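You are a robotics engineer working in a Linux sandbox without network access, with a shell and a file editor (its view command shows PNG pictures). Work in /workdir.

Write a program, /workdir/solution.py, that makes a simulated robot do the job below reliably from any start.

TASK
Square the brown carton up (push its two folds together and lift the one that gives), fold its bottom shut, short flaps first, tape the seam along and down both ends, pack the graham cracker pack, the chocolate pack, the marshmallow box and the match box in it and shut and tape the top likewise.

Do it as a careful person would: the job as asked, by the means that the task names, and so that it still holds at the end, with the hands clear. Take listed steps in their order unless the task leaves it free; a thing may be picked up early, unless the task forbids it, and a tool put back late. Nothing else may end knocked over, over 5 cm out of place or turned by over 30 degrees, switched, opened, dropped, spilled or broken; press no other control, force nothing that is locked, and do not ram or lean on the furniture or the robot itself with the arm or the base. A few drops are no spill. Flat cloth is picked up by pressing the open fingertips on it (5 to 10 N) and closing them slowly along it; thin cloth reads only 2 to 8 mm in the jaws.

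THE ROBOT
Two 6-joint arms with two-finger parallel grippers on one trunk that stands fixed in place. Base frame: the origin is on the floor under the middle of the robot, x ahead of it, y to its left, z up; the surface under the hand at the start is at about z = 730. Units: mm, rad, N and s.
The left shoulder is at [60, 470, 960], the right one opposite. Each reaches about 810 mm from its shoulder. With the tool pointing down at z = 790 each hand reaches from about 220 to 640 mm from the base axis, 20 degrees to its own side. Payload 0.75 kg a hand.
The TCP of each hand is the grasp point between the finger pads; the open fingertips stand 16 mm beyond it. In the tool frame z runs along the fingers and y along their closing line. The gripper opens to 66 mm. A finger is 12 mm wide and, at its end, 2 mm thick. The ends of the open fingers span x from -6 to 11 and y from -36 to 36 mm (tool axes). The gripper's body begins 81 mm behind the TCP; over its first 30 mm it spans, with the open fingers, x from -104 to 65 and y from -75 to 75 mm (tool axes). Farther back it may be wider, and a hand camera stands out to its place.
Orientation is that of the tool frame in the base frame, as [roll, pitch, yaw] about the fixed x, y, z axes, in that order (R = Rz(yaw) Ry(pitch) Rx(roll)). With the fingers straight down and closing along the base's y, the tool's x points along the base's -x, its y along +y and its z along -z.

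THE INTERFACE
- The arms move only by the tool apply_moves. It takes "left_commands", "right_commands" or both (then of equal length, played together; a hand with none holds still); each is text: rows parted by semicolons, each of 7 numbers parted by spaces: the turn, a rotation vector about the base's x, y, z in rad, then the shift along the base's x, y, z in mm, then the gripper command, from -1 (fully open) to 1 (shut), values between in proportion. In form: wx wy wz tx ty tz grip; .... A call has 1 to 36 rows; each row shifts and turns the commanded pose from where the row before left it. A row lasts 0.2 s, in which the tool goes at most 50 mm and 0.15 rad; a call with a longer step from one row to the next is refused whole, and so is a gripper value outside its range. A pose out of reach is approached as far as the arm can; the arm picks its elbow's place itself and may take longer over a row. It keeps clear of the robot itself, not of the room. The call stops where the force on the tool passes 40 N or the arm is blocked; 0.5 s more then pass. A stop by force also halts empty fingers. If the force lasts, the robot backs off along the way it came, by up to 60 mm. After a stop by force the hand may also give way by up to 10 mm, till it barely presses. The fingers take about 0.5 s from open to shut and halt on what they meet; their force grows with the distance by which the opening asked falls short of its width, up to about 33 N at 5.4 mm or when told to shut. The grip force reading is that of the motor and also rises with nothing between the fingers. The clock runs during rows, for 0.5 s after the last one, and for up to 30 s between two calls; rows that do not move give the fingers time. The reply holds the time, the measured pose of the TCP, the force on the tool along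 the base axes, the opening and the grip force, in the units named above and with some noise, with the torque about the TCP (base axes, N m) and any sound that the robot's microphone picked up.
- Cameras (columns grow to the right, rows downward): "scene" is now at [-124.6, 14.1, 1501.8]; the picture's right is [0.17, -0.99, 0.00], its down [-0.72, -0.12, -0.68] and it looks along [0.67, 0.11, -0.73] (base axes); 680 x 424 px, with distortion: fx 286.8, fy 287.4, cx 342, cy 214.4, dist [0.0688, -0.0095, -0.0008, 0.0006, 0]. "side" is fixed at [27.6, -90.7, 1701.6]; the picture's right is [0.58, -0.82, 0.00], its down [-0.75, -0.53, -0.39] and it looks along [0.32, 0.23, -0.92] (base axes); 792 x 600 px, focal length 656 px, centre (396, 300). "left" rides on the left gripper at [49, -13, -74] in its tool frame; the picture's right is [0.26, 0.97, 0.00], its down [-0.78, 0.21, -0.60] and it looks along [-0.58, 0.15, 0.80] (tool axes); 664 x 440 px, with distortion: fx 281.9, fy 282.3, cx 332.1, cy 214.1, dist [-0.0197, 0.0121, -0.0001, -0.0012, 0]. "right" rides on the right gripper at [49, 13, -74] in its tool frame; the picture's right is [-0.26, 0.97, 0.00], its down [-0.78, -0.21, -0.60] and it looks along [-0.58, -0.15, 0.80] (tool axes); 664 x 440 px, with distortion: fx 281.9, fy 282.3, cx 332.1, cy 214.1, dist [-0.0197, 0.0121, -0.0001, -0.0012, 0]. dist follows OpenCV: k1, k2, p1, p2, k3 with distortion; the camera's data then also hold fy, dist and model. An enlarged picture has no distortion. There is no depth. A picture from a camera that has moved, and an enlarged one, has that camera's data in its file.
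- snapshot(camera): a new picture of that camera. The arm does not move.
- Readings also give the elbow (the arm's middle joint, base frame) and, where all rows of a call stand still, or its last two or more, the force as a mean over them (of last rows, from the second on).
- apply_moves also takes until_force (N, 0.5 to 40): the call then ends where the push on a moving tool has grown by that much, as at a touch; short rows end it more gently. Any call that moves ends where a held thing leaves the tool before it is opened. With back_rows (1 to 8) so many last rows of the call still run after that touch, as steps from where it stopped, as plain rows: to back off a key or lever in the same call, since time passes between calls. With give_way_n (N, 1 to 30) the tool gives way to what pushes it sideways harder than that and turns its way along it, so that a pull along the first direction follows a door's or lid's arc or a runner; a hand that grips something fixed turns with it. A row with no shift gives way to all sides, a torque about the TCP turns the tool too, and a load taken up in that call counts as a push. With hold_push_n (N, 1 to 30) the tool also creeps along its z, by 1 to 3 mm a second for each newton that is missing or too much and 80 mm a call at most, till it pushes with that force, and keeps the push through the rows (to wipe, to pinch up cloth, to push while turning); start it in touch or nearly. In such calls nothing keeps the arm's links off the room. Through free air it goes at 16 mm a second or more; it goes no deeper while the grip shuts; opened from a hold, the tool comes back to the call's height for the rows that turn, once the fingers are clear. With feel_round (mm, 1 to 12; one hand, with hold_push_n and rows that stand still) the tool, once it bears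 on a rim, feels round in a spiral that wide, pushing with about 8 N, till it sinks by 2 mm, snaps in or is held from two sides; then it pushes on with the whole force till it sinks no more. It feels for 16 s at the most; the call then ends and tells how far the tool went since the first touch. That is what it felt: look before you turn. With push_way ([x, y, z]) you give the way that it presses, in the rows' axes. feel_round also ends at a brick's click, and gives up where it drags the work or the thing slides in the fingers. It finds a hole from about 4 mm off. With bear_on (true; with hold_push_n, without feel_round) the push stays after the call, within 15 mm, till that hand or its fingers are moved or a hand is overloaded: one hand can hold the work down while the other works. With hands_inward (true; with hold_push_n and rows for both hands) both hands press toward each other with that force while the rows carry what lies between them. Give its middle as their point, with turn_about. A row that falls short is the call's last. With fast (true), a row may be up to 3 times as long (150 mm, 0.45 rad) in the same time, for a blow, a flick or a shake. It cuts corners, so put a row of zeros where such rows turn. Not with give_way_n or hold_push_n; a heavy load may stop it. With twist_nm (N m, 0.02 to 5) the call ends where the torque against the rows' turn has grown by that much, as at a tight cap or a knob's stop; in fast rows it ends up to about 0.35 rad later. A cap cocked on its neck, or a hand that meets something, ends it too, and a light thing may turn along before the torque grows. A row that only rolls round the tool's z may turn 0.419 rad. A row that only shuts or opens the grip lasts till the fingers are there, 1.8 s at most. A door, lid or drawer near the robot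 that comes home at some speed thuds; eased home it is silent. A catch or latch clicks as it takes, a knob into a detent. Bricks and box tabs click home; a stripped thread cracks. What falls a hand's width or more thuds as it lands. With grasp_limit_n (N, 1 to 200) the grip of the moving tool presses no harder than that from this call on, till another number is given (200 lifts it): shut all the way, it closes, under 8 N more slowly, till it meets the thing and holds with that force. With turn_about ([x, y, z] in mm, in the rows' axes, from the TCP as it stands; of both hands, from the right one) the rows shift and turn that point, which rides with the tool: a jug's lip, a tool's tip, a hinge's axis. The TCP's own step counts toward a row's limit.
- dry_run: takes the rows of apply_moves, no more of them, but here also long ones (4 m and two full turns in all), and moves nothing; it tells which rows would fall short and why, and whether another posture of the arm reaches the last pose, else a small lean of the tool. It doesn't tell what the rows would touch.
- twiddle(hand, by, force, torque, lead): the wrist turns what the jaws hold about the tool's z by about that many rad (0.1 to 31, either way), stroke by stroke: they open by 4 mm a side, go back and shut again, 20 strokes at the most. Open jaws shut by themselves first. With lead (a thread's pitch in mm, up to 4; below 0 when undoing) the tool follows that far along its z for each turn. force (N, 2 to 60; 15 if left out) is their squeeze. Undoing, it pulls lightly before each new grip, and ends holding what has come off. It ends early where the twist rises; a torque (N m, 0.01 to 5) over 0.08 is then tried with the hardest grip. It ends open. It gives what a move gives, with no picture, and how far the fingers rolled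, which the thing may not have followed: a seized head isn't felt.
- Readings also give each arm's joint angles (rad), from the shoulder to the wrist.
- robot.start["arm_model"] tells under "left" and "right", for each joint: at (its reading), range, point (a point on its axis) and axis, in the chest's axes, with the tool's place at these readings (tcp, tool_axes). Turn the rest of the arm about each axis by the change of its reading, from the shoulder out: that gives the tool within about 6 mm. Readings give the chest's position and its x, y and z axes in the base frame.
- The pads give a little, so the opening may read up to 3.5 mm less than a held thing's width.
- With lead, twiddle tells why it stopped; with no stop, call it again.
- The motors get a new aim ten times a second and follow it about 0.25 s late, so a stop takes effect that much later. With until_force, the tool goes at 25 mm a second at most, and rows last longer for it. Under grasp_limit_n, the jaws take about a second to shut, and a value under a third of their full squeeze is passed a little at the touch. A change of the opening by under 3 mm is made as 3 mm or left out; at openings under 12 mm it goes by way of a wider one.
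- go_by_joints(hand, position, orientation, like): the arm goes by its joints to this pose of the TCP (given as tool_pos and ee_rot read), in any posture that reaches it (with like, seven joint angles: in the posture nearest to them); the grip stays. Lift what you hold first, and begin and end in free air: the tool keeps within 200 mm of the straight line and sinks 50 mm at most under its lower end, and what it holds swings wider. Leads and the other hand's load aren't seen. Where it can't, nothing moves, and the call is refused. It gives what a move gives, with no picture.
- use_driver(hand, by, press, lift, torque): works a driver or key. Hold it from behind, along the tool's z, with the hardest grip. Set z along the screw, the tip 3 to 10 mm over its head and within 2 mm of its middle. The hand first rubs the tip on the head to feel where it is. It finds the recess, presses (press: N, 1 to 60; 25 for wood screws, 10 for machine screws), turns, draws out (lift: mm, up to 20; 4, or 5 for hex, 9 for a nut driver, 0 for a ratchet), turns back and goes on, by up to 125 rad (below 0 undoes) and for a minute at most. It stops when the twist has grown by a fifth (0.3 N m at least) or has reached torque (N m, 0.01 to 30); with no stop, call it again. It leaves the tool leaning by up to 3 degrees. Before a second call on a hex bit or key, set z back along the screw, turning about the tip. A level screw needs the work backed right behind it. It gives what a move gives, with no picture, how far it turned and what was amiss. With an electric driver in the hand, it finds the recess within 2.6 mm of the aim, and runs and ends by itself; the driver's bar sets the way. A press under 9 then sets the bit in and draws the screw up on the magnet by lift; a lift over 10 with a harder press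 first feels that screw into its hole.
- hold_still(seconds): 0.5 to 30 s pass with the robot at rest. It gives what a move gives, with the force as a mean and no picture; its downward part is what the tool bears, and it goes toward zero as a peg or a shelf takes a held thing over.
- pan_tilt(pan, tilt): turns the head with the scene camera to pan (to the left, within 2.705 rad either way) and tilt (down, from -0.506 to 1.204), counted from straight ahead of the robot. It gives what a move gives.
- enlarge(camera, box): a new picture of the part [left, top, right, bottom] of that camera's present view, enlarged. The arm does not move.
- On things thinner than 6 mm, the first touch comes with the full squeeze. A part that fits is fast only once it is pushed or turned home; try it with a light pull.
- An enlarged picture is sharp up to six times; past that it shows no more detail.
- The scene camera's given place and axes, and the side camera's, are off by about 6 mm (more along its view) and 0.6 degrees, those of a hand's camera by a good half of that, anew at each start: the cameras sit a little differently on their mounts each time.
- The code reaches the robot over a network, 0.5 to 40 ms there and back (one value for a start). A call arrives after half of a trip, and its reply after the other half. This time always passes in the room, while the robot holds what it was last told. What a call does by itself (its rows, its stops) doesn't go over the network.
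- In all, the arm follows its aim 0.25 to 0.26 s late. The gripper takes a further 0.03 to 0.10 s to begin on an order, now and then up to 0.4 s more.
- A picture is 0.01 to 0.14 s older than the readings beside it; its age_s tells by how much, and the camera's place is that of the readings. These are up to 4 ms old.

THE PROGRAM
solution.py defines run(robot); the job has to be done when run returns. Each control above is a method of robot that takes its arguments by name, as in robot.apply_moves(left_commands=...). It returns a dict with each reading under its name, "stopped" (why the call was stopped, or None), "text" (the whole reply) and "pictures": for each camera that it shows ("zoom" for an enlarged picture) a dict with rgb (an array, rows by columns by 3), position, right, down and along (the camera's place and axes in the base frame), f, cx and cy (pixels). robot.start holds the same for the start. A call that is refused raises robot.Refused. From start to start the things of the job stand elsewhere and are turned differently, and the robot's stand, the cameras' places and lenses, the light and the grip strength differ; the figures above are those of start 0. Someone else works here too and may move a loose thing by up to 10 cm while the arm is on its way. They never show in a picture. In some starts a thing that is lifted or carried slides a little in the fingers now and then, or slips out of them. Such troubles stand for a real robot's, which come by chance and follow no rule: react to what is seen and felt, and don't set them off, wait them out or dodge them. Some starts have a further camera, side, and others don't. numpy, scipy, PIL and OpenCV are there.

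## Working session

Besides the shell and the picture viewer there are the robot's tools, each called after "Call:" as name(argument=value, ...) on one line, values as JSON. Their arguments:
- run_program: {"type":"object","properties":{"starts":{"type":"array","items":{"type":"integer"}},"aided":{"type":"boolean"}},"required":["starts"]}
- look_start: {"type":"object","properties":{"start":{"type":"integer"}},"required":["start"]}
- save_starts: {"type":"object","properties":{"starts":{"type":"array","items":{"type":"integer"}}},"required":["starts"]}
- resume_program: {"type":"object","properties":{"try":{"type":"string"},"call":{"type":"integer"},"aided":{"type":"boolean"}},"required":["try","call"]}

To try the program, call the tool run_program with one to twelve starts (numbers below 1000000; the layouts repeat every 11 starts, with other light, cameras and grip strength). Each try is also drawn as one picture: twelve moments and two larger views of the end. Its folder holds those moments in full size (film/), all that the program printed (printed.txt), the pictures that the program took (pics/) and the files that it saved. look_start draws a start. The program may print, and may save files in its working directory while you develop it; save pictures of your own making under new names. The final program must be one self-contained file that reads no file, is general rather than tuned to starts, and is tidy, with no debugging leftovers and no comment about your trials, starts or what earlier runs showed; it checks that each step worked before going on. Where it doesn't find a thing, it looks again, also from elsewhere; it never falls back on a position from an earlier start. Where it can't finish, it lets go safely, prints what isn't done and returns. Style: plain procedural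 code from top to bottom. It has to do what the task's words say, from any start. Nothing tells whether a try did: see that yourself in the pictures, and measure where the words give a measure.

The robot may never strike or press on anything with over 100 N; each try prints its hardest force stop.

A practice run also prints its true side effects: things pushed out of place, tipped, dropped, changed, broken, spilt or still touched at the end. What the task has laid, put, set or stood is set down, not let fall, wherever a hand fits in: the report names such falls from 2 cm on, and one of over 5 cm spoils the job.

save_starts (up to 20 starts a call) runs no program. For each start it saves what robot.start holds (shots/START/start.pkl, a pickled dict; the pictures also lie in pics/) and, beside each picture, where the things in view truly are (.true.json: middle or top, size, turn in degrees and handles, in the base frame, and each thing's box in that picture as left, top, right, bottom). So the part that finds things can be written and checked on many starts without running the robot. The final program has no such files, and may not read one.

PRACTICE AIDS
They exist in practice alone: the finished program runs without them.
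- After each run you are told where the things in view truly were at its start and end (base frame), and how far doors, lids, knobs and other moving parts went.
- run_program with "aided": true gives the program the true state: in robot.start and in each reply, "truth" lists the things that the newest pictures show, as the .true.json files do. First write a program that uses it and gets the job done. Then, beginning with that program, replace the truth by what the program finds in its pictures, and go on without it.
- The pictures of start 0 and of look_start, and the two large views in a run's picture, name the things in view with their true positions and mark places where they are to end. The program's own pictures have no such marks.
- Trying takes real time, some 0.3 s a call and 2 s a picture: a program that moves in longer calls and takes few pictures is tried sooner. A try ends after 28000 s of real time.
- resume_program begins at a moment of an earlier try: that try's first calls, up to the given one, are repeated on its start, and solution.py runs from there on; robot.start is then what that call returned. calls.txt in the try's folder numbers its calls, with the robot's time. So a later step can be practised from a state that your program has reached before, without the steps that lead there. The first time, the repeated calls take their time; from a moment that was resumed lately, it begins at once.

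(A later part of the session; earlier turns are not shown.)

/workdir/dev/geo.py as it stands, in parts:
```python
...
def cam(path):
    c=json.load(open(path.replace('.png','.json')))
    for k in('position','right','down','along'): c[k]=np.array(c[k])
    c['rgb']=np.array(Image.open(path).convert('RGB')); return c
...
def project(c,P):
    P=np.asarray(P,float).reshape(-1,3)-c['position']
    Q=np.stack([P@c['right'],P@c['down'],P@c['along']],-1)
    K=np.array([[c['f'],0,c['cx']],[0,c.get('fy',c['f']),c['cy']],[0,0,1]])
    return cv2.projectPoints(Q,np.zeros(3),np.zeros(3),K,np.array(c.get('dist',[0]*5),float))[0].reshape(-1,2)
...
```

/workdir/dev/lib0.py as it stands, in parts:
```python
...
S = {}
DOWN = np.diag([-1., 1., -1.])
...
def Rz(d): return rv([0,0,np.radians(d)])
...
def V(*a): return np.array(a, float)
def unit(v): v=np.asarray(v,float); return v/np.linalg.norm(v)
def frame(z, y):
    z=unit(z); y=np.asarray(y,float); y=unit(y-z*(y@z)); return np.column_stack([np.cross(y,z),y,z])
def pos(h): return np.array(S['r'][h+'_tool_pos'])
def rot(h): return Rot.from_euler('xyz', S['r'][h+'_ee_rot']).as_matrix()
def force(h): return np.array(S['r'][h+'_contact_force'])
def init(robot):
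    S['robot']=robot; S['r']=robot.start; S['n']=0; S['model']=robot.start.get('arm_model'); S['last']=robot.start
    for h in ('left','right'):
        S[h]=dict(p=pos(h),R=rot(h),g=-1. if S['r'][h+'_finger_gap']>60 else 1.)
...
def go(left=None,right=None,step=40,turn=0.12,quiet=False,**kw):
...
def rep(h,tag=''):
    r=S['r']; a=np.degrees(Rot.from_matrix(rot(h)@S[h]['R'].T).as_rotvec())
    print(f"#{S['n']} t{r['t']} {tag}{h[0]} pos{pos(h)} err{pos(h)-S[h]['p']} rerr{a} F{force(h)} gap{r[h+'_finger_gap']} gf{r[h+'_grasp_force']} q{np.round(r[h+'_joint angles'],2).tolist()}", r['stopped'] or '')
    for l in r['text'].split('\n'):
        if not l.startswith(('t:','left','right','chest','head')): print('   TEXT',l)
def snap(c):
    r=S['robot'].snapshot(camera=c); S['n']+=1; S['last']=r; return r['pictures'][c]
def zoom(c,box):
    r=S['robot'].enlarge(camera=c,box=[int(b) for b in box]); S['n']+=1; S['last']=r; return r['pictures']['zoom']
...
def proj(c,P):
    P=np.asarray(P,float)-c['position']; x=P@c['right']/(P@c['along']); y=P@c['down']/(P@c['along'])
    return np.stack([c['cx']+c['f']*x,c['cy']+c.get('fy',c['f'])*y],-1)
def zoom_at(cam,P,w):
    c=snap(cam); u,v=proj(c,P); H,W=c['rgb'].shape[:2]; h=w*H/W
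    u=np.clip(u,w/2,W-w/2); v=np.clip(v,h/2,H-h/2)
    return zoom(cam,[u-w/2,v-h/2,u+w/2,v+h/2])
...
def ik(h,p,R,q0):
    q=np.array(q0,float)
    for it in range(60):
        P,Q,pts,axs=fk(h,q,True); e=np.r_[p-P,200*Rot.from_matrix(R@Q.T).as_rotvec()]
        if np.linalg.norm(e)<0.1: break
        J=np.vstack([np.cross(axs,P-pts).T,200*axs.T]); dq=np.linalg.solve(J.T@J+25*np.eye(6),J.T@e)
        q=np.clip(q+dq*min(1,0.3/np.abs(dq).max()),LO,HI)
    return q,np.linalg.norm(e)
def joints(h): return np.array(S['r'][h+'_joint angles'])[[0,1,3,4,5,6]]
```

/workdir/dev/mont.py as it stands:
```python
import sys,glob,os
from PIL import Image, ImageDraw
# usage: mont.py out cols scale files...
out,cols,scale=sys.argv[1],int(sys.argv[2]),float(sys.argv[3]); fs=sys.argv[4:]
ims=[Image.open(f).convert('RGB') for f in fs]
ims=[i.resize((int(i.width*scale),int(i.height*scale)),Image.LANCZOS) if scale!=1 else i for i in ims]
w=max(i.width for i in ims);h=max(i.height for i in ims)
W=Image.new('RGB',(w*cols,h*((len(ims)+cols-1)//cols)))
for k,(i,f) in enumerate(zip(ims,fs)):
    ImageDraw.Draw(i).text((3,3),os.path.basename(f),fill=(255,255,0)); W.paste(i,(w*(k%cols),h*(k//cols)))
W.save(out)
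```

View /workdir/pics/m.png

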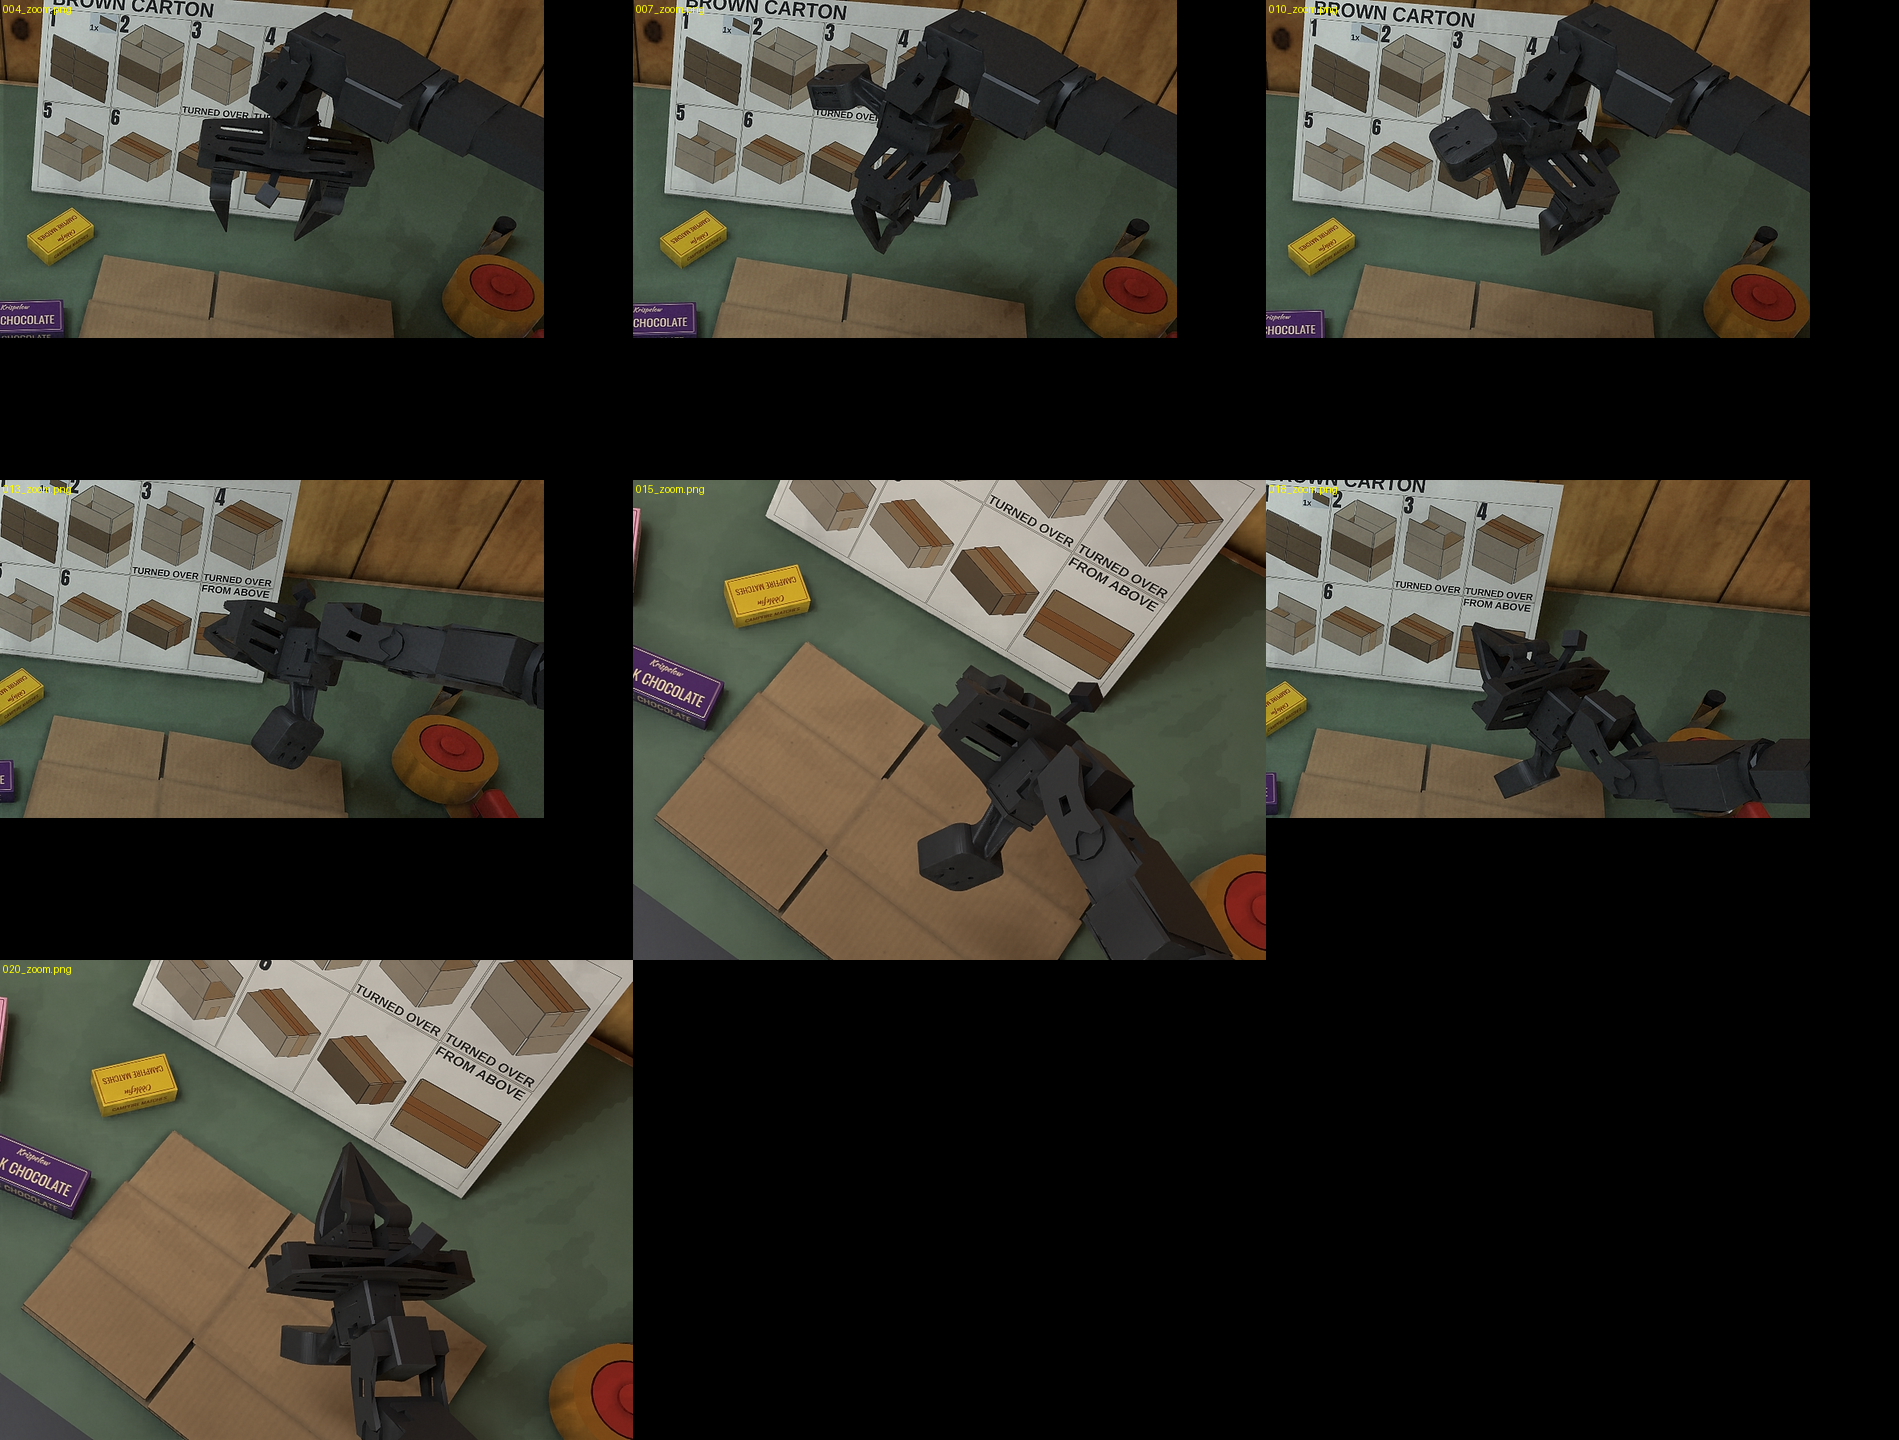

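```bash
cd /workdir; cat >> dev/lib0.py <<'EOF'
import builtins
def print(*a,**k):
    with open('log.txt','a') as f: builtins.print(*a,file=f,**k)
def tip(h): return pos(h)+16*rot(h)[:,2]
def tp(p,R): return np.asarray(p,float)-16*R[:,2]
Z=V(0,0,1)
def brief():
    o=[]
    for t in S['last'].get('truth',[]):
        n=t['name'].replace('brown carton','')
        if n=='': o.append(f"C{t['centre']} yaw{t['yaw']} tilt{t['tilt']}")
        elif 'now' in t: o.append(f"{''.join(w[0] for w in n.split())}={t['now']:.0f}")
        elif 'gun' in n: o.append(f"gun{t['centre']} yaw{t['yaw']} tilt{t['tilt']}")
    print('   T',' '.join(o))
def look(P=(380,-60,830),w=260,cam='scene'):
    if cam not in S: S[cam]=snap(cam)
    c=S[cam]; u,v=proj(c,P); H,W=c['rgb'].shape[:2]; h=w*H/W
    u=np.clip(u,w/2,W-w/2); v=np.clip(v,h/2,H-h/2)
    z=zoom(cam,[u-w/2,v-h/2,u+w/2,v+h/2]); brief(); return z
EOF
cat > dev/e1.py <<'EOF'
def run(robot):
    init(robot)
    C=V(384,-29,730); e=Rz(-94)@V(1,0,0); n=np.cross(Z,e)
    t=np.radians(15); RL=frame(-Z*np.cos(t)+e*np.sin(t), -e); RL=frame(RL[:,2],-n)
    t=np.radians(25); RR=frame(-Z*np.cos(t)-e*np.sin(t), n)
    print(RL,RR)
    L=C-127*e; Rp=C+295*e
    go(left=(tp(L+100*Z,RL),RL), right=(tp(Rp+100*Z,RR),RR))
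    go(left=(tp(L+25*Z,RL),), right=(tp(Rp+25*Z,RR),))
    for z in (15,8,2,-4,-10):
        go(left=(tp(L+z*Z,RL),), right=(tp(Rp+z*Z,RR),)); print(tip('left'),tip('right'))
    look(); snap('left'); snap('right')
    go(left=(tp(L-2*Z,RL),), right=(tp(Rp-2*Z,RR),))
    for d in (10,20,30,40):
        go(left=(tp(L-2*Z+e*d/3,RL),), right=(tp(Rp-2*Z-d*e,RR),)); print(tip('left'),tip('right'))
    look()
    H=C+115*e
    for th in (5,10,20,30,45,60,75,90):
        a=np.radians(th); P=H+(140*np.cos(a))*e+140*np.sin(a)*Z
        go(right=(tp(P,RR),),step=10); print(tip('left'),tip('right')); look()
EOF
cat dev/lib0.py dev/e1.py > solution.py
```

```text
(no output)
```

Call:
run_program(starts=[0], aided=true)

```text
start 0: the program ran to its end; ended at 25 s after 33 calls; force stops 3, the hardest at 40 N; side effects: none; picture: runs/007_start0/film.png
truly, at the start (base frame, mm): brown carton middle [384.0, -29.0, 732.0], turned -94.0 degrees; graham cracker pack middle [295.0, 337.0, 750.0], turned -72.0 degrees; brown carton inside top [340.0, -26.0, 813.0], turned -94.0 degrees; chocolate pack middle [383.0, 172.0, 743.0], turned -79.0 degrees; marshmallow box middle [476.0, 308.0, 751.0], turned -150.0 degrees; match box middle [539.0, 140.0, 743.0], turned 140.0 degrees; brown carton back wall middle [373.0, -188.0, 741.0], turned to 178.0 degrees (shut 90.0, open 0.0); brown carton back top flap middle [464.0, -195.0, 741.0], turned to 0.0 degrees (shut 90.0, open 0.0); brown carton left wall middle [386.0, 6.0, 738.0], turned to 2.0 degrees (shut 90.0, open 0.0); brown carton front top flap middle [475.0, -35.0, 732.0], turned to 0.0 degrees (shut 90.0, open 0.0); brown carton left top flap middle [474.0, 0.0, 738.0], turned to 0.0 degrees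 (shut 90.0, open 0.0); brown carton back bottom flap middle [282.0, -182.0, 741.0], turned to 0.0 degrees (shut 90.0, open 0.0); brown carton front bottom flap middle [293.0, -23.0, 732.0], turned to 0.0 degrees (shut 90.0, open 0.0); brown carton left bottom flap middle [299.0, 12.0, 738.0], turned to 0.0 degrees (shut 90.0, open 0.0); leaflet middle [728.0, -8.0, 863.0], turned -90.0 degrees; red tape gun middle [476.0, -451.0, 759.0], turned 14.0 degrees
truly, at the end (base frame, mm): brown carton middle [411.0, 14.0, 732.0], turned -93.0 degrees; graham cracker pack middle [295.0, 337.0, 750.0], turned -72.0 degrees; brown carton inside top [367.0, 16.0, 814.0], turned -93.0 degrees; chocolate pack middle [400.0, 199.0, 743.0], turned -75.0 degrees; marshmallow box middle [476.0, 308.0, 751.0], turned -150.0 degrees; match box middle [544.0, 152.0, 743.0], turned 149.0 degrees; brown carton left wall middle [413.0, 49.0, 738.0], turned to 2.0 degrees (shut 90.0, open 0.0); brown carton left top flap middle [501.0, 45.0, 738.0], turned to 0.2 degrees (shut 90.0, open 0.0); brown carton left bottom flap middle [326.0, 53.0, 738.0], turned to 0.2 degrees (shut 90.0, open 0.0); brown carton back wall middle [403.0, -146.0, 741.0], turned to 178.0 degrees (shut 90.0, open 0.0); brown carton front top flap middle [503.0, 9.0, 732.0], turned to -0.0 degrees (shut 90.0, open 0.0); brown carton front bottom flap middle [320.0, 19.0, 732.0], turned to 0.1 degrees (shut 90.0, open 0.0); brown carton back bottom flap middle [312.0, -141.0, 741.0], turned to 0.3 degrees (shut 90.0, open 0.0); brown carton back top flap middle [495.0, -150.0, 741.0], turned to 0.3 degrees (shut 90.0, open 0.0); leaflet middle [728.0, -8.0, 863.0], turned -90.0 degrees; red tape gun middle [476.0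, -451.0, 759.0], turned 14.0 degrees
truly, parts that move: brown carton back wall turns from 90 (shut) to 0 (open) degrees: 178 at the start, 177.9 to 178 on the way, 178 at the end; brown carton back top flap turns from 90 (shut) to 0 (open) degrees: 0 at the start, 0 to 0.3 on the way, 0.3 at the end; brown carton left wall turns from 90 (shut) to 0 (open) degrees: 2 at the start, 2 to 2.1 on the way, 2 at the end; brown carton front top flap turns from 90 (shut) to 0 (open) degrees: 0 at the start, 0 to 0 on the way, -0 at the end; brown carton left top flap turns from 90 (shut) to 0 (open) degrees: 0 at the start, 0 to 0.2 on the way, 0.2 at the end; brown carton back bottom flap turns from 90 (shut) to 0 (open) degrees: 0 at the start, 0 to 0.3 on the way, 0.3 at the end; brown carton front bottom flap turns from 90 (shut) to 0 (open) degrees: 0 at the start, 0 to 0.1 on the way, 0.1 at the end; brown carton left bottom flap turns from 90 (shut) to 0 (open) degrees: 0 at the start, 0 to 0.2 on the way, 0.2 at the end
```

```bash
cd /workdir; cat > dev/last.sh <<'EOF'
#!/bin/bash
# usage: last.sh cols scale pattern
cd /workdir; R=$(ls -d runs/* | sort | tail -1); echo $R
cat $R/log.txt 2>/dev/null | sed 's/ gap66.0 gf0.[0-9]//; s/, 0.0, /, /' | cut -c1-${W:-190} | tail -${N:-200}
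python3 dev/mont.py pics/m.png ${1:-3} ${2:-0.7} $(ls $R/pics/*.png | grep -v /000_ | grep -E "${3:-zoom}" | tail -${M:-24})
EOF
chmod +x dev/last.sh; dev/last.sh 3 0.7 'zoom|left|right'
```

```text
runs/007_start0
[[-0.1 -1.  -0. ]
 [-1.   0.1 -0.3]
 [ 0.3  0.  -1. ]] [[ 0.1  1.   0. ]
 [ 0.9 -0.1  0.4]
 [ 0.4  0.  -0.9]]
#1 t3.6 l pos[389.8 107.5 844.5] err[-3.3  5.7 -1. ] rerr[2.  0.6 0. ] F[-3.6  4.2  0.9] q[0.76, 0.53, 1.57, 0.23, 0.92, 2.13] 
#1 t3.6 r pos[ 359.9 -328.9  845.2] err[-3.1  1.1  0.7] rerr[-1.6  0.9  0.3] F[ 4.5  0.4 -1.9] q[0.21, 0.14, 2.26, 0.61, 0.74, 1.39] 
#2 t4.5 l pos[393.  104.3 774.6] err[-0.1  2.5  4.1] rerr[ 1.6 -0.1  0.2] F[ 1.5 -1.1  1.1] q[0.76, 0.66, 1.6, 0.27, 0.75, 2.08] 
#2 t4.5 r pos[ 362.9 -329.2  780.6] err[-0.1  0.8 11.1] rerr[-1.2 -0.9 -0.1] F[ 0.8 -1.   1.3] q[0.2, 0.33, 2.3, 0.85, 0.54, 1.09] 
#3 t5.2 l pos[392.7 104.5 763.9] err[-0.4  2.7  3.4] rerr[ 1.6 -0.   0.2] F[ 2.2 -0.8  2.6] q[0.76, 0.69, 1.6, 0.27, 0.73, 2.07] 
#3 t5.2 r pos[ 362.4 -329.2  769.5] err[-0.6  0.8 10. ] rerr[-1.2 -0.8 -0.2] F[0.5 0.3 2.5] q[0.2, 0.36, 2.3, 0.9, 0.52, 1.04] 
[392.4 100.8 748.3] [ 363.1 -322.8  754.9]
#4 t5.9 l pos[392.7 104.4 757.3] err[-0.4  2.6  3.8] rerr[ 1.5 -0.1  0.3] F[ 1.  -0.7  2.1] q[0.76, 0.7, 1.6, 0.28, 0.71, 2.06] 
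#4 t5.9 r pos[ 361.6 -329.5  762.1] err[-1.4  0.5  9.6] rerr[-1.2 -0.7 -0.3] F[ 0.  -0.3  2.4] q[0.2, 0.39, 2.3, 0.93, 0.5, 1.0] 
[392.5 100.7 741.7] [ 362.3 -323.1  747.5]
#5 t6.6 l pos[392.  104.8 750.5] err[-1.1  3.   3. ] rerr[ 1.7 -0.   0.2] F[-0.1  0.3  2. ] q[0.76, 0.72, 1.6, 0.28, 0.7, 2.06] 
#5 t6.6 r pos[ 361.4 -329.3  756.5] err[-1.6  0.7 10. ] rerr[-1.2 -0.7 -0.3] F[-0.1  1.3  2.2] q[0.2, 0.41, 2.3, 0.96, 0.49, 0.97] 
[391.7 101.1 734.9] [ 362.1 -322.9  741.9]
#6 t7.3 l pos[392.  104.6 750. ] err[-1.1  2.8  8.5] rerr[ 1.6 -0.1 -0.2] F[-2.4  6.5 11.3] q[0.76, 0.72, 1.6, 0.28, 0.7, 2.05] 
#6 t7.3 r pos[ 360.3 -329.3  750.7] err[-2.7  0.7 10.2] rerr[-1.2 -0.6 -0.3] F[-1.   0.3  2.4] q[0.2, 0.43, 2.3, 0.99, 0.48, 0.94] 
[391.7 100.9 734.4] [ 361.  -322.9  736.1]
#7 t8.1 l pos[392.5 104.6 749.7] err[-0.6  2.8 14.2] rerr[ 1.4 -0.1 -0.4] F[-7.9 11.9 22.8] q[0.76, 0.72, 1.6, 0.29, 0.7, 2.04] 
#7 t8.1 r pos[ 360.5 -329.6  748.2] err[-2.5  0.4 13.7] rerr[-1.  -0.7 -0.1] F[-11.5  -8.3  23.7] q[0.2, 0.44, 2.3, 1.01, 0.48, 0.91] 
[392.2 100.9 734.1] [ 361.2 -323.1  733.6]
   T C[384.0, -29.0, 732.0] yaw-94.0 tilt0 lw=2 lbf=0 ltf=0 bw=178 fbf=0 ftf=0 bbf=0 btf=0 gun[476.0, -451.0, 759.0] yaw14.0 tilt0
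#12 t8.9 l pos[392.2 104.6 749.9] err[-0.9  2.8  6.4] rerr[ 1.4 -0.  -0.4] F[-3.4  8.  19.7] q[0.76, 0.72, 1.6, 0.29, 0.7, 2.04] 
#12 t8.9 r pos[ 359.9 -330.2  747.7] err[-3.1 -0.2  5.2] rerr[-1.2  0.1 -1.4] F[ 0.8  1.1 -0.3] gap65.5 gf0.1 q[0.2, 0.44, 2.3, 1.0, 0.48, 0.95] 
#13 t9.6 l pos[392.1 104.6 750. ] err[-0.8  6.1  6.5] rerr[ 1.6 -0.  -0.2] F[-5.7 10.1 11.7] q[0.76, 0.72, 1.6, 0.28, 0.7, 2.05] 
#13 t9.6 r pos[ 357.5 -324.   748. ] err[-6.1 -3.9  5.5] rerr[-1.4  0.4 -0.3] F[-1.7 -0.7 -0.5] q[0.22, 0.44, 2.3, 0.98, 0.48, 0.97] 
[391.8 100.9 734.4] [ 357.9 -317.6  733.3]
#14 t10.3 l pos[392.1 104.3 749.9] err[-0.6  9.1  6.4] rerr[ 1.9  0.1 -0.5] F[-7.5 14.  14.6] q[0.76, 0.72, 1.59, 0.28, 0.71, 2.05] 
#14 t10.3 r pos[ 358.5 -312.3  749.8] err[-5.8 -2.2  7.3] rerr[-1.2  0.2 -0.1] F[-2.  -1.6  1.6] q[0.26, 0.44, 2.29, 0.98, 0.48, 1.0] 
[391.8 100.7 734.3] [ 358.9 -305.9  735.2]
#15 t11.1 l pos[396.7 103.1 750.4] err[ 4.2 11.3  6.9] rerr[ 2.  -0.5 -0.7] F[-3.8 12.8 12.9] q[0.76, 0.73, 1.57, 0.26, 0.71, 2.06] 
#15 t11.1 r pos[ 361.5 -310.3  749. ] err[ -3.5 -10.2   6.5] rerr[-1.8 -0.6  0.2] F[ -4.5 -10.9   2.1] q[0.27, 0.44, 2.28, 0.98, 0.46, 1.01] 
[396.5  99.5 734.8] [ 362.1 -304.   734.3]
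#16 t11.8 l pos[399.8 104.2 750.2] err[ 7.6 15.7  6.7] rerr[ 2.2 -0.8 -0.4] F[-2.5 19.5 15.4] q[0.76, 0.73, 1.57, 0.26, 0.71, 2.06] 
#16 t11.8 r pos[ 362.5 -308.3  747.8] err[ -3.2 -18.2   5.3] rerr[-2.2 -0.5 -0. ] F[ -9.6 -29.4  14.9] q[0.28, 0.44, 2.27, 0.96, 0.46, 1.03] 
[399.7 100.7 734.6] [ 363.1 -302.1  733.1]
   T C[386.0, -23.0, 732.0] yaw-94.0 tilt0 lw=2 rw=2 ltf=0 rbf=-0 lbf=0 bw=178 rtf=-0 ftf=0 bbf=0 fbf=0
#18 t12.7 r pos[ 359.9 -308.3  748.2] err[ -5.9 -18.7  -8.5] rerr[-3.2  0.6 -0.1] F[ -1.1 -20.3  -4.5] q[0.29, 0.44, 2.26, 0.9, 0.46, 1.11] 
[399.5 100.7 734.6] [ 360.2 -302.4  733.3]
   T C[386.0, -23.0, 733.0] yaw-95.0 tilt0 lw=2 rw=2 ltf=0 rbf=-0 bw=178 lbf=0 rtf=-0 ftf=0 bbf=0 fbf=0
#20 t13.7 r pos[ 360.2 -308.1  760. ] err[ -5.7 -20.1  -8.8] rerr[-3.2  0.7  0.2] F[ -1.2 -22.   -3.4] q[0.29, 0.4, 2.26, 0.84, 0.49, 1.18] 
[399.5 100.7 734.6] [ 360.5 -302.2  745.1]
   T C[386.0, -23.0, 736.0] yaw-94.0 tilt2 lw=2 rw=2 ltf=0 rbf=-0 lbf=0 bw=178 rtf=-0 ftf=0 bbf=0 fbf=0
#22 t14.8 r pos[ 361.3 -307.   782.1] err[ -5.  -25.3 -10.3] rerr[-3.6  0.7  0.4] F[ -2.4 -29.7  -2.7] q[0.3, 0.33, 2.26, 0.73, 0.54, 1.3] 
[399.6 100.8 734.5] [ 361.5 -301.2  767.2]
   T C[386.0, -22.0, 743.0] yaw-94.0 tilt5 lw=2 rw=2 ltf=0 rbf=-0 lbf=0 bw=178 rtf=-0 ftf=0 bbf=0 fbf=0
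#24 t16.0 r pos[ 364.3 -304.7  803.4] err[ -2.7 -33.3 -11.1] rerr[-4.3  0.7  0.7] F[ -3.3 -37.6  -0.3] q[0.3, 0.28, 2.23, 0.63, 0.6, 1.41] 
[399.7 101.2 734.5] [ 364.5 -299.1  788.4]
   T C[387.0, -21.0, 749.0] yaw-94.0 tilt9 lw=2 rw=2 ltf=0 rbf=-0 lbf=0 bw=178 rtf=-0 ftf=0 bbf=0 fbf=0
#26 t17.1 r pos[ 372.2 -302.5  819.6] err[0. 0. 0.] rerr[0. 0. 0.] F[ 0.2 -1.5  2.1] q[0.31, 0.24, 2.21, 0.58, 0.63, 1.47] stopped in row 4 (right hand): the force on the tool passed its lim
   TEXT stops so far: 1, the hardest at 40 N
   TEXT stopped in row 4 (right hand): the force on the tool passed its limit at 40 N (the readings are from after the stop); the commanded pose is now the measured one
[400.  102.  734.3] [ 372.7 -296.9  804.6]
   T C[390.0, -20.0, 754.0] yaw-93.0 tilt11 lw=2 rw=2 ltf=0 lbf=0 rbf=-0 bw=178 rtf=-0 ftf=0 fbf=0 bbf=0
#28 t19.7 r pos[ 383.  -284.4  837.3] err[0. 0. 0.] rerr[0. 0. 0.] F[2.4 0.4 0.6] q[0.38, 0.24, 2.1, 0.42, 0.71, 1.7] stopped in row 10 (right hand): the force on the tool passed its limit a
   TEXT stops so far: 2, the hardest at 40 N
   TEXT stopped in row 10 (right hand): the force on the tool passed its limit at 40 N (the readings are from after the stop); the commanded pose is now the measured one
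[408.4 118.1 734.1] [ 383.3 -279.7  822. ]
   T C[399.0, -3.0, 759.0] yaw-93.0 tilt14 lw=2 rw=2 ltf=0 lbf=0 rbf=-0 bw=178 rtf=-0 ftf=0 fbf=0 bbf=0
#30 t22.3 r pos[ 394.4 -257.6  862.3] err[0. 0. 0.] rerr[0. 0. 0.] F[1.9 0.6 0.8] q[0.47, 0.24, 1.98, 0.28, 0.81, 1.92] stopped in row 11 (right hand): the force on the tool passed its limit
   TEXT stops so far: 3, the hardest at 40 N
   TEXT stopped in row 11 (right hand): the force on the tool passed its limit at 40 N (the readings are from after the stop); the commanded pose is now the measured one
[421.5 139.3 733.7] [ 394.8 -253.9  846.7]
   T C[412.0, 20.0, 765.0] yaw-93.0 tilt17 lw=2 rw=2 ltf=0 lbf=0 rbf=-0 bw=178 rtf=-0 ftf=0 fbf=0 bbf=0
#32 t25.2 r pos[ 374.8 -153.6  886.1] err[-0.7 -3.1  1.6] rerr[ 0.3 -0.5 -0.4] F[-3.7 -4.   0.1] q[0.72, 0.31, 1.78, 0.2, 0.88, 2.24] 
   TEXT stops so far: 3, the hardest at 40 N
[421.3 138.7 733.7] [ 375.4 -149.8  870.6]
   T C[411.0, 14.0, 732.0] yaw-93.0 tilt0 lw=2 ltf=0 lbf=0 bw=178 ftf=-0 fbf=0 rw=2 bbf=0 rbf=0 btf=0
```

View /workdir/pics/m.png

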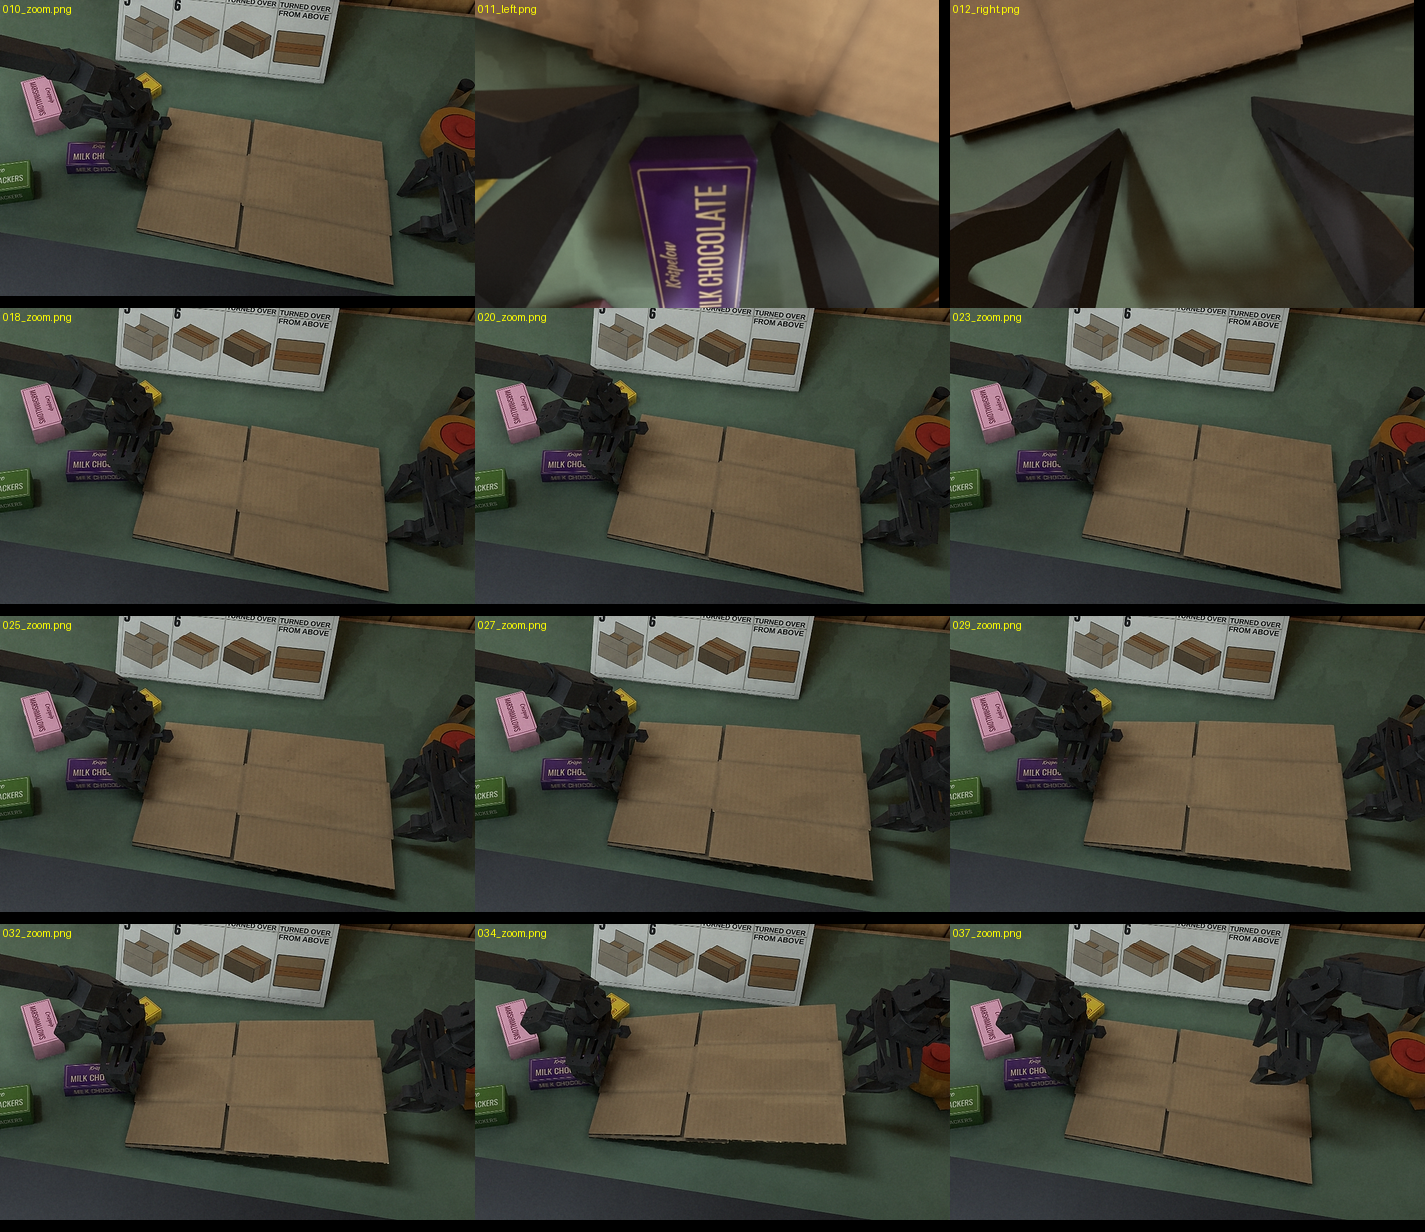

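```bash
cd /workdir; cat > dev/e1.py <<'EOF'
def run(robot):
    init(robot)
    go(left=(V(300,450,1050),DOWN))
    c=snap('scene'); P=V(330,-60,1150); d=unit(P-c['position']); z=unit(np.cross(d,np.cross(V(0,1,-0.6),d)))
    for y,g in ((d,1),(np.cross(d,z),-1),(np.cross(d,z),1)):
        best=None
        for s in (1,-1):
            R=frame(z,s*y); q,e=ik('right',P,R,joints('right'))
            if e<1 and (best is None or abs(q[5]-joints('right')[5])<best[0]): best=(abs(q[5]-joints('right')[5]),R)
        go(right=(P,best[1],g)); go(right=(None,))
        zoom_at('scene',P-40*z,115); print('POSE',pos('right').tolist(),rot('right').tolist())
    e=Rz(-94)@V(1,0,0); n=np.cross(Z,e); C=V(384,-29,730)
    R=frame(-Z*np.cos(.5)-n*np.sin(.5),e)
    go(right=(V(330,-100,950),DOWN,-1))
    go(right=(C+45*e-100*n+60*Z,Rz(-4)@DOWN,-1)); zoom_at('right',C+45*e-90*n,200)
    go(right=(C+45*e+170*n+50*Z,Rz(-4)@DOWN,-1)); 
    go(right=(C+275*e+100*n+30*Z,Rz(-4)@DOWN,-1)); zoom_at('right',C+275*e+50*n,130)
    go(right=(C+275*e+100*n+130*Z,Rz(-4)@DOWN,-1))
    go(right=(C+275*e-90*n+30*Z,Rz(-4)@DOWN,-1)); zoom_at('right',C+275*e-50*n,130)
    look(C+45*e-100*n,115)
EOF
cat dev/lib0.py dev/e1.py > solution.py
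```

```text
(no output)
```

Call:
run_program(starts=[0])

```text
start 0: the program ran to its end; ended at 23 s after 28 calls; force stops 0; side effects: none; picture: runs/008_start0/film.png
truly, at the start (base frame, mm): brown carton middle [384.0, -29.0, 732.0], turned -94.0 degrees; graham cracker pack middle [295.0, 337.0, 750.0], turned -72.0 degrees; brown carton inside top [340.0, -26.0, 813.0], turned -94.0 degrees; chocolate pack middle [383.0, 172.0, 743.0], turned -79.0 degrees; marshmallow box middle [476.0, 308.0, 751.0], turned -150.0 degrees; match box middle [539.0, 140.0, 743.0], turned 140.0 degrees; brown carton back wall middle [373.0, -188.0, 741.0], turned to 178.0 degrees (shut 90.0, open 0.0); brown carton back top flap middle [464.0, -195.0, 741.0], turned to 0.0 degrees (shut 90.0, open 0.0); brown carton left wall middle [386.0, 6.0, 738.0], turned to 2.0 degrees (shut 90.0, open 0.0); brown carton front top flap middle [475.0, -35.0, 732.0], turned to 0.0 degrees (shut 90.0, open 0.0); brown carton left top flap middle [474.0, 0.0, 738.0], turned to 0.0 degrees (shut 90.0, open 0.0); brown carton back bottom flap middle [282.0, -182.0, 741.0], turned to 0.0 degrees (shut 90.0, open 0.0); brown carton front bottom flap middle [293.0, -23.0, 732.0], turned to 0.0 degrees (shut 90.0, open 0.0); brown carton left bottom flap middle [299.0, 12.0, 738.0], turned to 0.0 degrees (shut 90.0, open 0.0); leaflet middle [728.0, -8.0, 863.0], turned -90.0 degrees; red tape gun middle [476.0, -451.0, 759.0], turned 14.0 degrees
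truly, at the end (base frame, mm): brown carton middle [405.0, -185.0, 732.0], turned -134.0 degrees; graham cracker pack middle [295.0, 337.0, 750.0], turned -72.0 degrees; brown carton inside top [373.0, -154.0, 814.0], turned -134.0 degrees; chocolate pack middle [383.0, 172.0, 743.0], turned -79.0 degrees; marshmallow box middle [476.0, 308.0, 751.0], turned -150.0 degrees; match box middle [539.0, 140.0, 743.0], turned 140.0 degrees; brown carton back wall middle [294.0, -300.0, 741.0], turned to 178.0 degrees (shut 90.0, open 0.0); brown carton right bottom flap middle [206.0, -264.0, 735.0], turned to -0.0 degrees (shut 90.0, open 0.0); brown carton back bottom flap middle [228.0, -236.0, 741.0], turned to 0.0 degrees (shut 90.0, open 0.0); brown carton back top flap middle [359.0, -363.0, 741.0], turned to 0.5 degrees (shut 90.0, open 0.0); brown carton front bottom flap middle [339.0, -121.0, 732.0], turned to 0.0 degrees (shut 90.0, open 0.0); brown carton left wall middle [429.0, -160.0, 738.0], turned to 2.0 degrees (shut 90.0, open 0.0); brown carton front top flap middle [470.0, -248.0, 732.0], turned to 0.0 degrees (shut 90.0, open 0.0); brown carton left bottom flap middle [366.0, -99.0, 738.0], turned to 0.0 degrees (shut 90.0, open 0.0); brown carton left top flap middle [492.0, -220.0, 738.0], turned to 0.3 degrees (shut 90.0, open 0.0); red tape gun middle [476.0, -451.0, 759.0], turned 14.0 degrees
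truly, parts that move: brown carton back wall turns from 90 (shut) to 0 (open) degrees: 178 at the start, 178 to 178 on the way, 178 at the end; brown carton back top flap turns from 90 (shut) to 0 (open) degrees: 0 at the start, 0 to 0.5 on the way, 0.5 at the end; brown carton left wall turns from 90 (shut) to 0 (open) degrees: 2 at the start, 2 to 2 on the way, 2 at the end; brown carton front top flap turns from 90 (shut) to 0 (open) degrees: 0 at the start, 0 to 0 on the way, 0 at the end; brown carton left top flap turns from 90 (shut) to 0 (open) degrees: 0 at the start, 0 to 0.3 on the way, 0.3 at the end; brown carton back bottom flap turns from 90 (shut) to 0 (open) degrees: 0 at the start, 0 to 0 on the way, 0 at the end; brown carton front bottom flap turns from 90 (shut) to 0 (open) degrees: 0 at the start, 0 to 0 on the way, 0 at the end; brown carton left bottom flap turns from 90 (shut) to 0 (open) degrees: 0 at the start, 0 to 0 on the way, 0 at the end
```

```bash
cd /workdir; grep POSE runs/008_start0/log.txt > /tmp/poses; python3 - <<'EOF'
import sys,glob; sys.path.insert(0,'dev')
from geo import *
fs=sorted(glob.glob('runs/008_start0/pics/*zoom.png')); ims=[]
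for f,l,ax in zip(fs,open('/tmp/poses'),(0,1,1)):
    l=l[5:]; i=l.index(']'); p=np.array(eval(l[:i+1])); R=np.array(eval(l[i+1:]))
    c=cam(f); s=4; A,B=np.meshgrid(np.arange(-130,40,1/s),np.arange(-75,75,1/s))
    P=p+A[...,None]*R[:,2]+B[...,None]*R[:,ax]; uv=project(c,P).reshape(A.shape+(2,)).astype(np.float32)
    im=cv2.remap(c['rgb'],uv[...,0],uv[...,1],cv2.INTER_LINEAR); im=(255*(im/255)**0.6).astype(np.uint8)
    for x in range(-120,40,20): u=(x+130)*s; im[:,u]=im[:,u]*.6+100; cv2.putText(im,str(x),(u+2,10),0,0.4,(255,255,0))
    for y in range(-60,75,20): v=(y+75)*s; im[v]=im[v]*.6+100; cv2.putText(im,str(y),(2,v-2),0,0.4,(255,255,0))
    ims.append(im)
Image.fromarray(np.hstack(ims)).save('pics/m2.png')
EOF
python3 dev/mont.py pics/m.png 2 0.9 $(ls runs/008_start0/pics/*zoom.png | tail -4)
```

```text
(no output)
```

View /workdir/pics/m2.png

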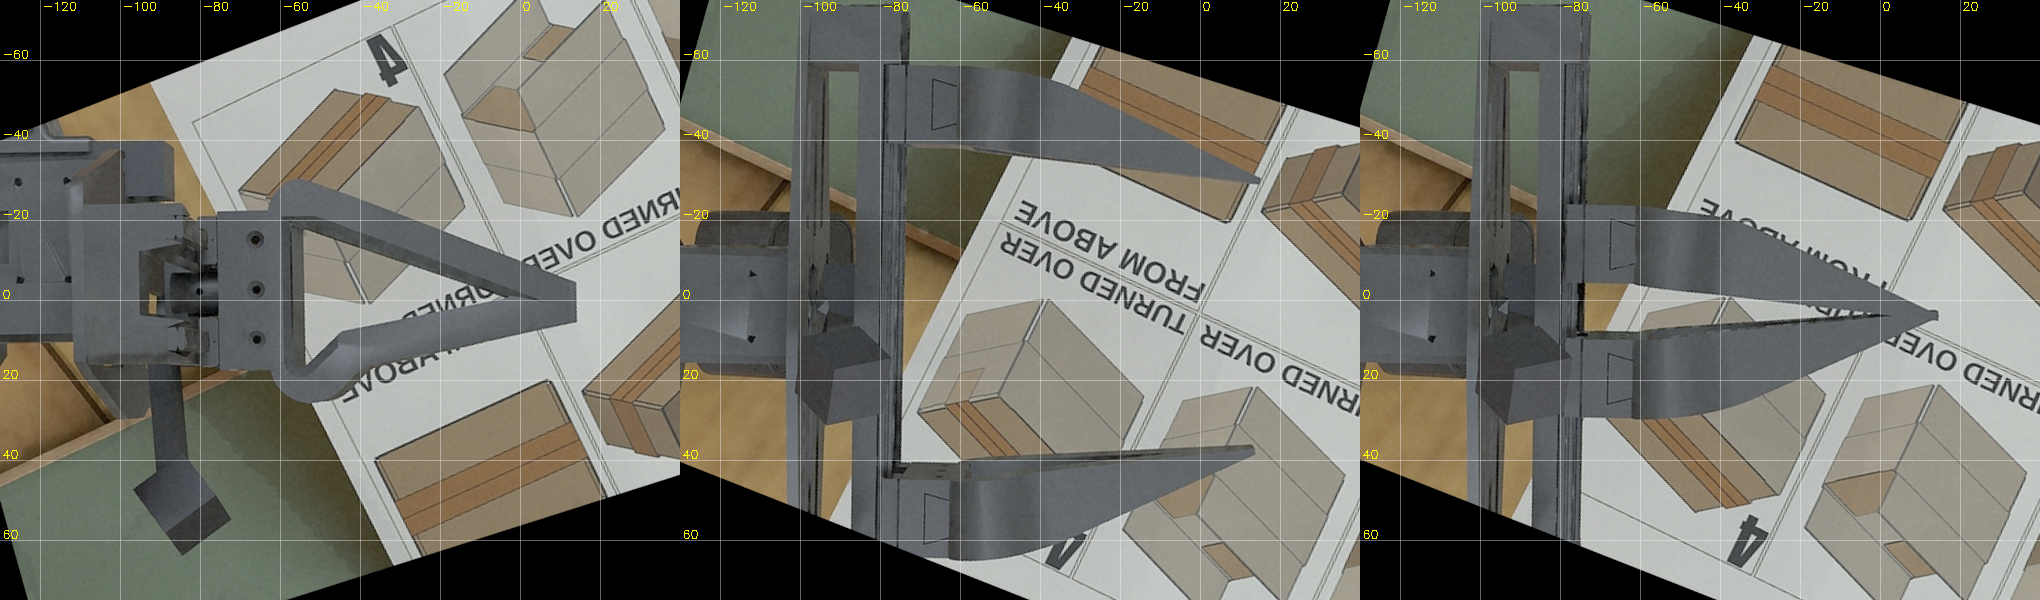

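View /workdir/pics/m.png

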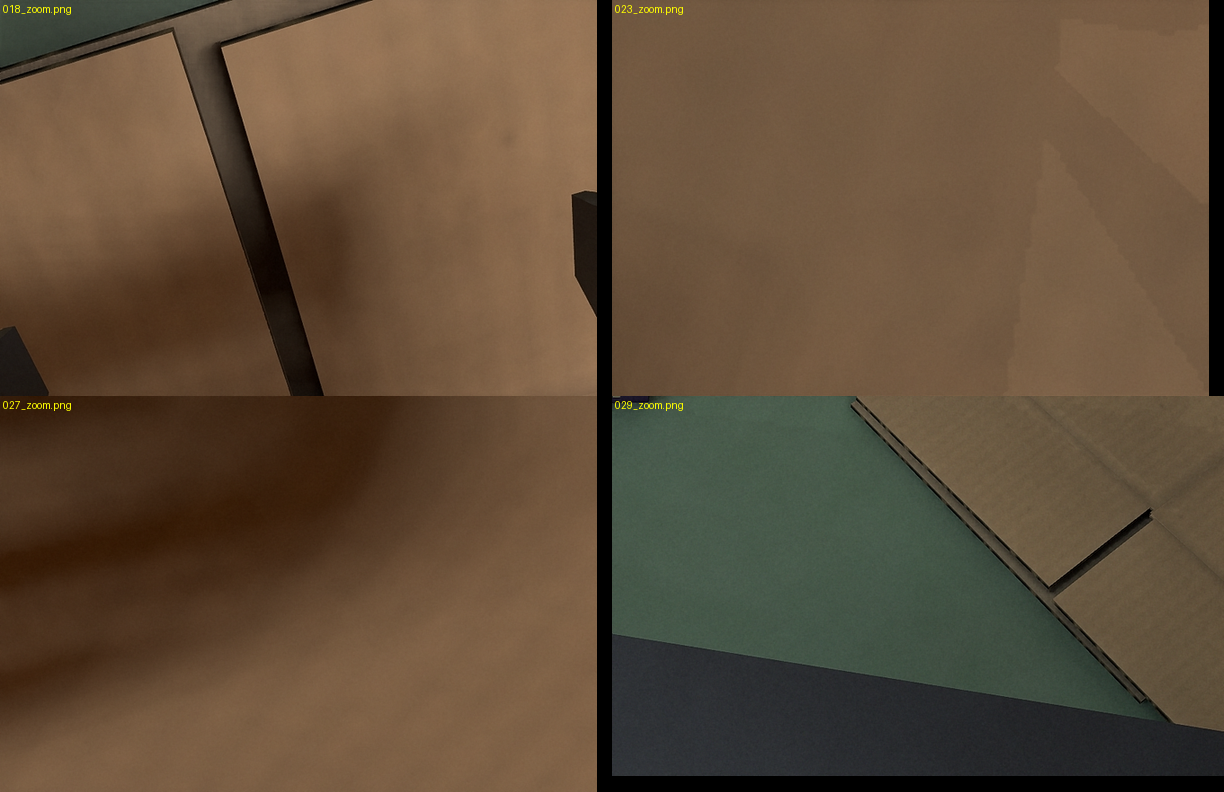

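```bash
cd /workdir
cat >> dev/lib0.py <<'EOF'
def rel(h,d,**k): return go(**{h:(S[h]['p']+np.asarray(d,float),)},**k)
def servo_down(h,z):
    for i in range(6):
        d=tip(h)[2]-z
        if d<0.4: break
        rel(h,-Z*d*(0.7 if d>3 else 0.9),quiet=True)
EOF
cat > dev/e1.py <<'EOF'
def run(robot):
    init(robot)
    C=V(384,-29,730); e=Rz(-94)@V(1,0,0); n=np.cross(Z,e)
    t=np.radians(20); RL=frame(-Z*np.cos(t)+e*np.sin(t), -n)
    t=np.radians(30); RR=frame(-Z*np.cos(t)-e*np.sin(t), n)
    L=C-127*e; Rp=C+292*e
    go(left=(tp(L+100*Z,RL),RL,1), right=(tp(Rp+100*Z,RR),RR,1))
    go(left=(tp(L+25*Z,RL),), right=(tp(Rp+25*Z,RR),))
    go(left=(tp(L-4*Z,RL),), right=(tp(Rp-10*Z,RR),),step=10); z0=tip('right')[2]; print(tip('left'),tip('right'))
    for h in (3.5,5,2,6.5):
        rel('right',30*Z,quiet=True); servo_down('right',z0+h); print('h',h,tip('right')[2]-z0)
        for k in range(8):
            go(left=(S['left']['p']+(e*4 if h==3.5 and k<5 else 0),),right=(S['right']['p']-e*6,),quiet=True)
            if force('right')@e>27: break
        rep('left'); rep('right'); print(tip('right')[2]-z0); look(C+275*e,100)
        rel('right',Z*25-3*e,step=5); rep('left'); look(C+275*e,100)
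        rel('right',-Z*25,step=5,quiet=True)
        go(right=(tp(Rp+5*e,RR),))
EOF
sed -i "s/{t\['now'\]:.0f}/{t['now']:g}/" dev/lib0.py; cat dev/lib0.py dev/e1.py > solution.py
```

```text
(no output)
```

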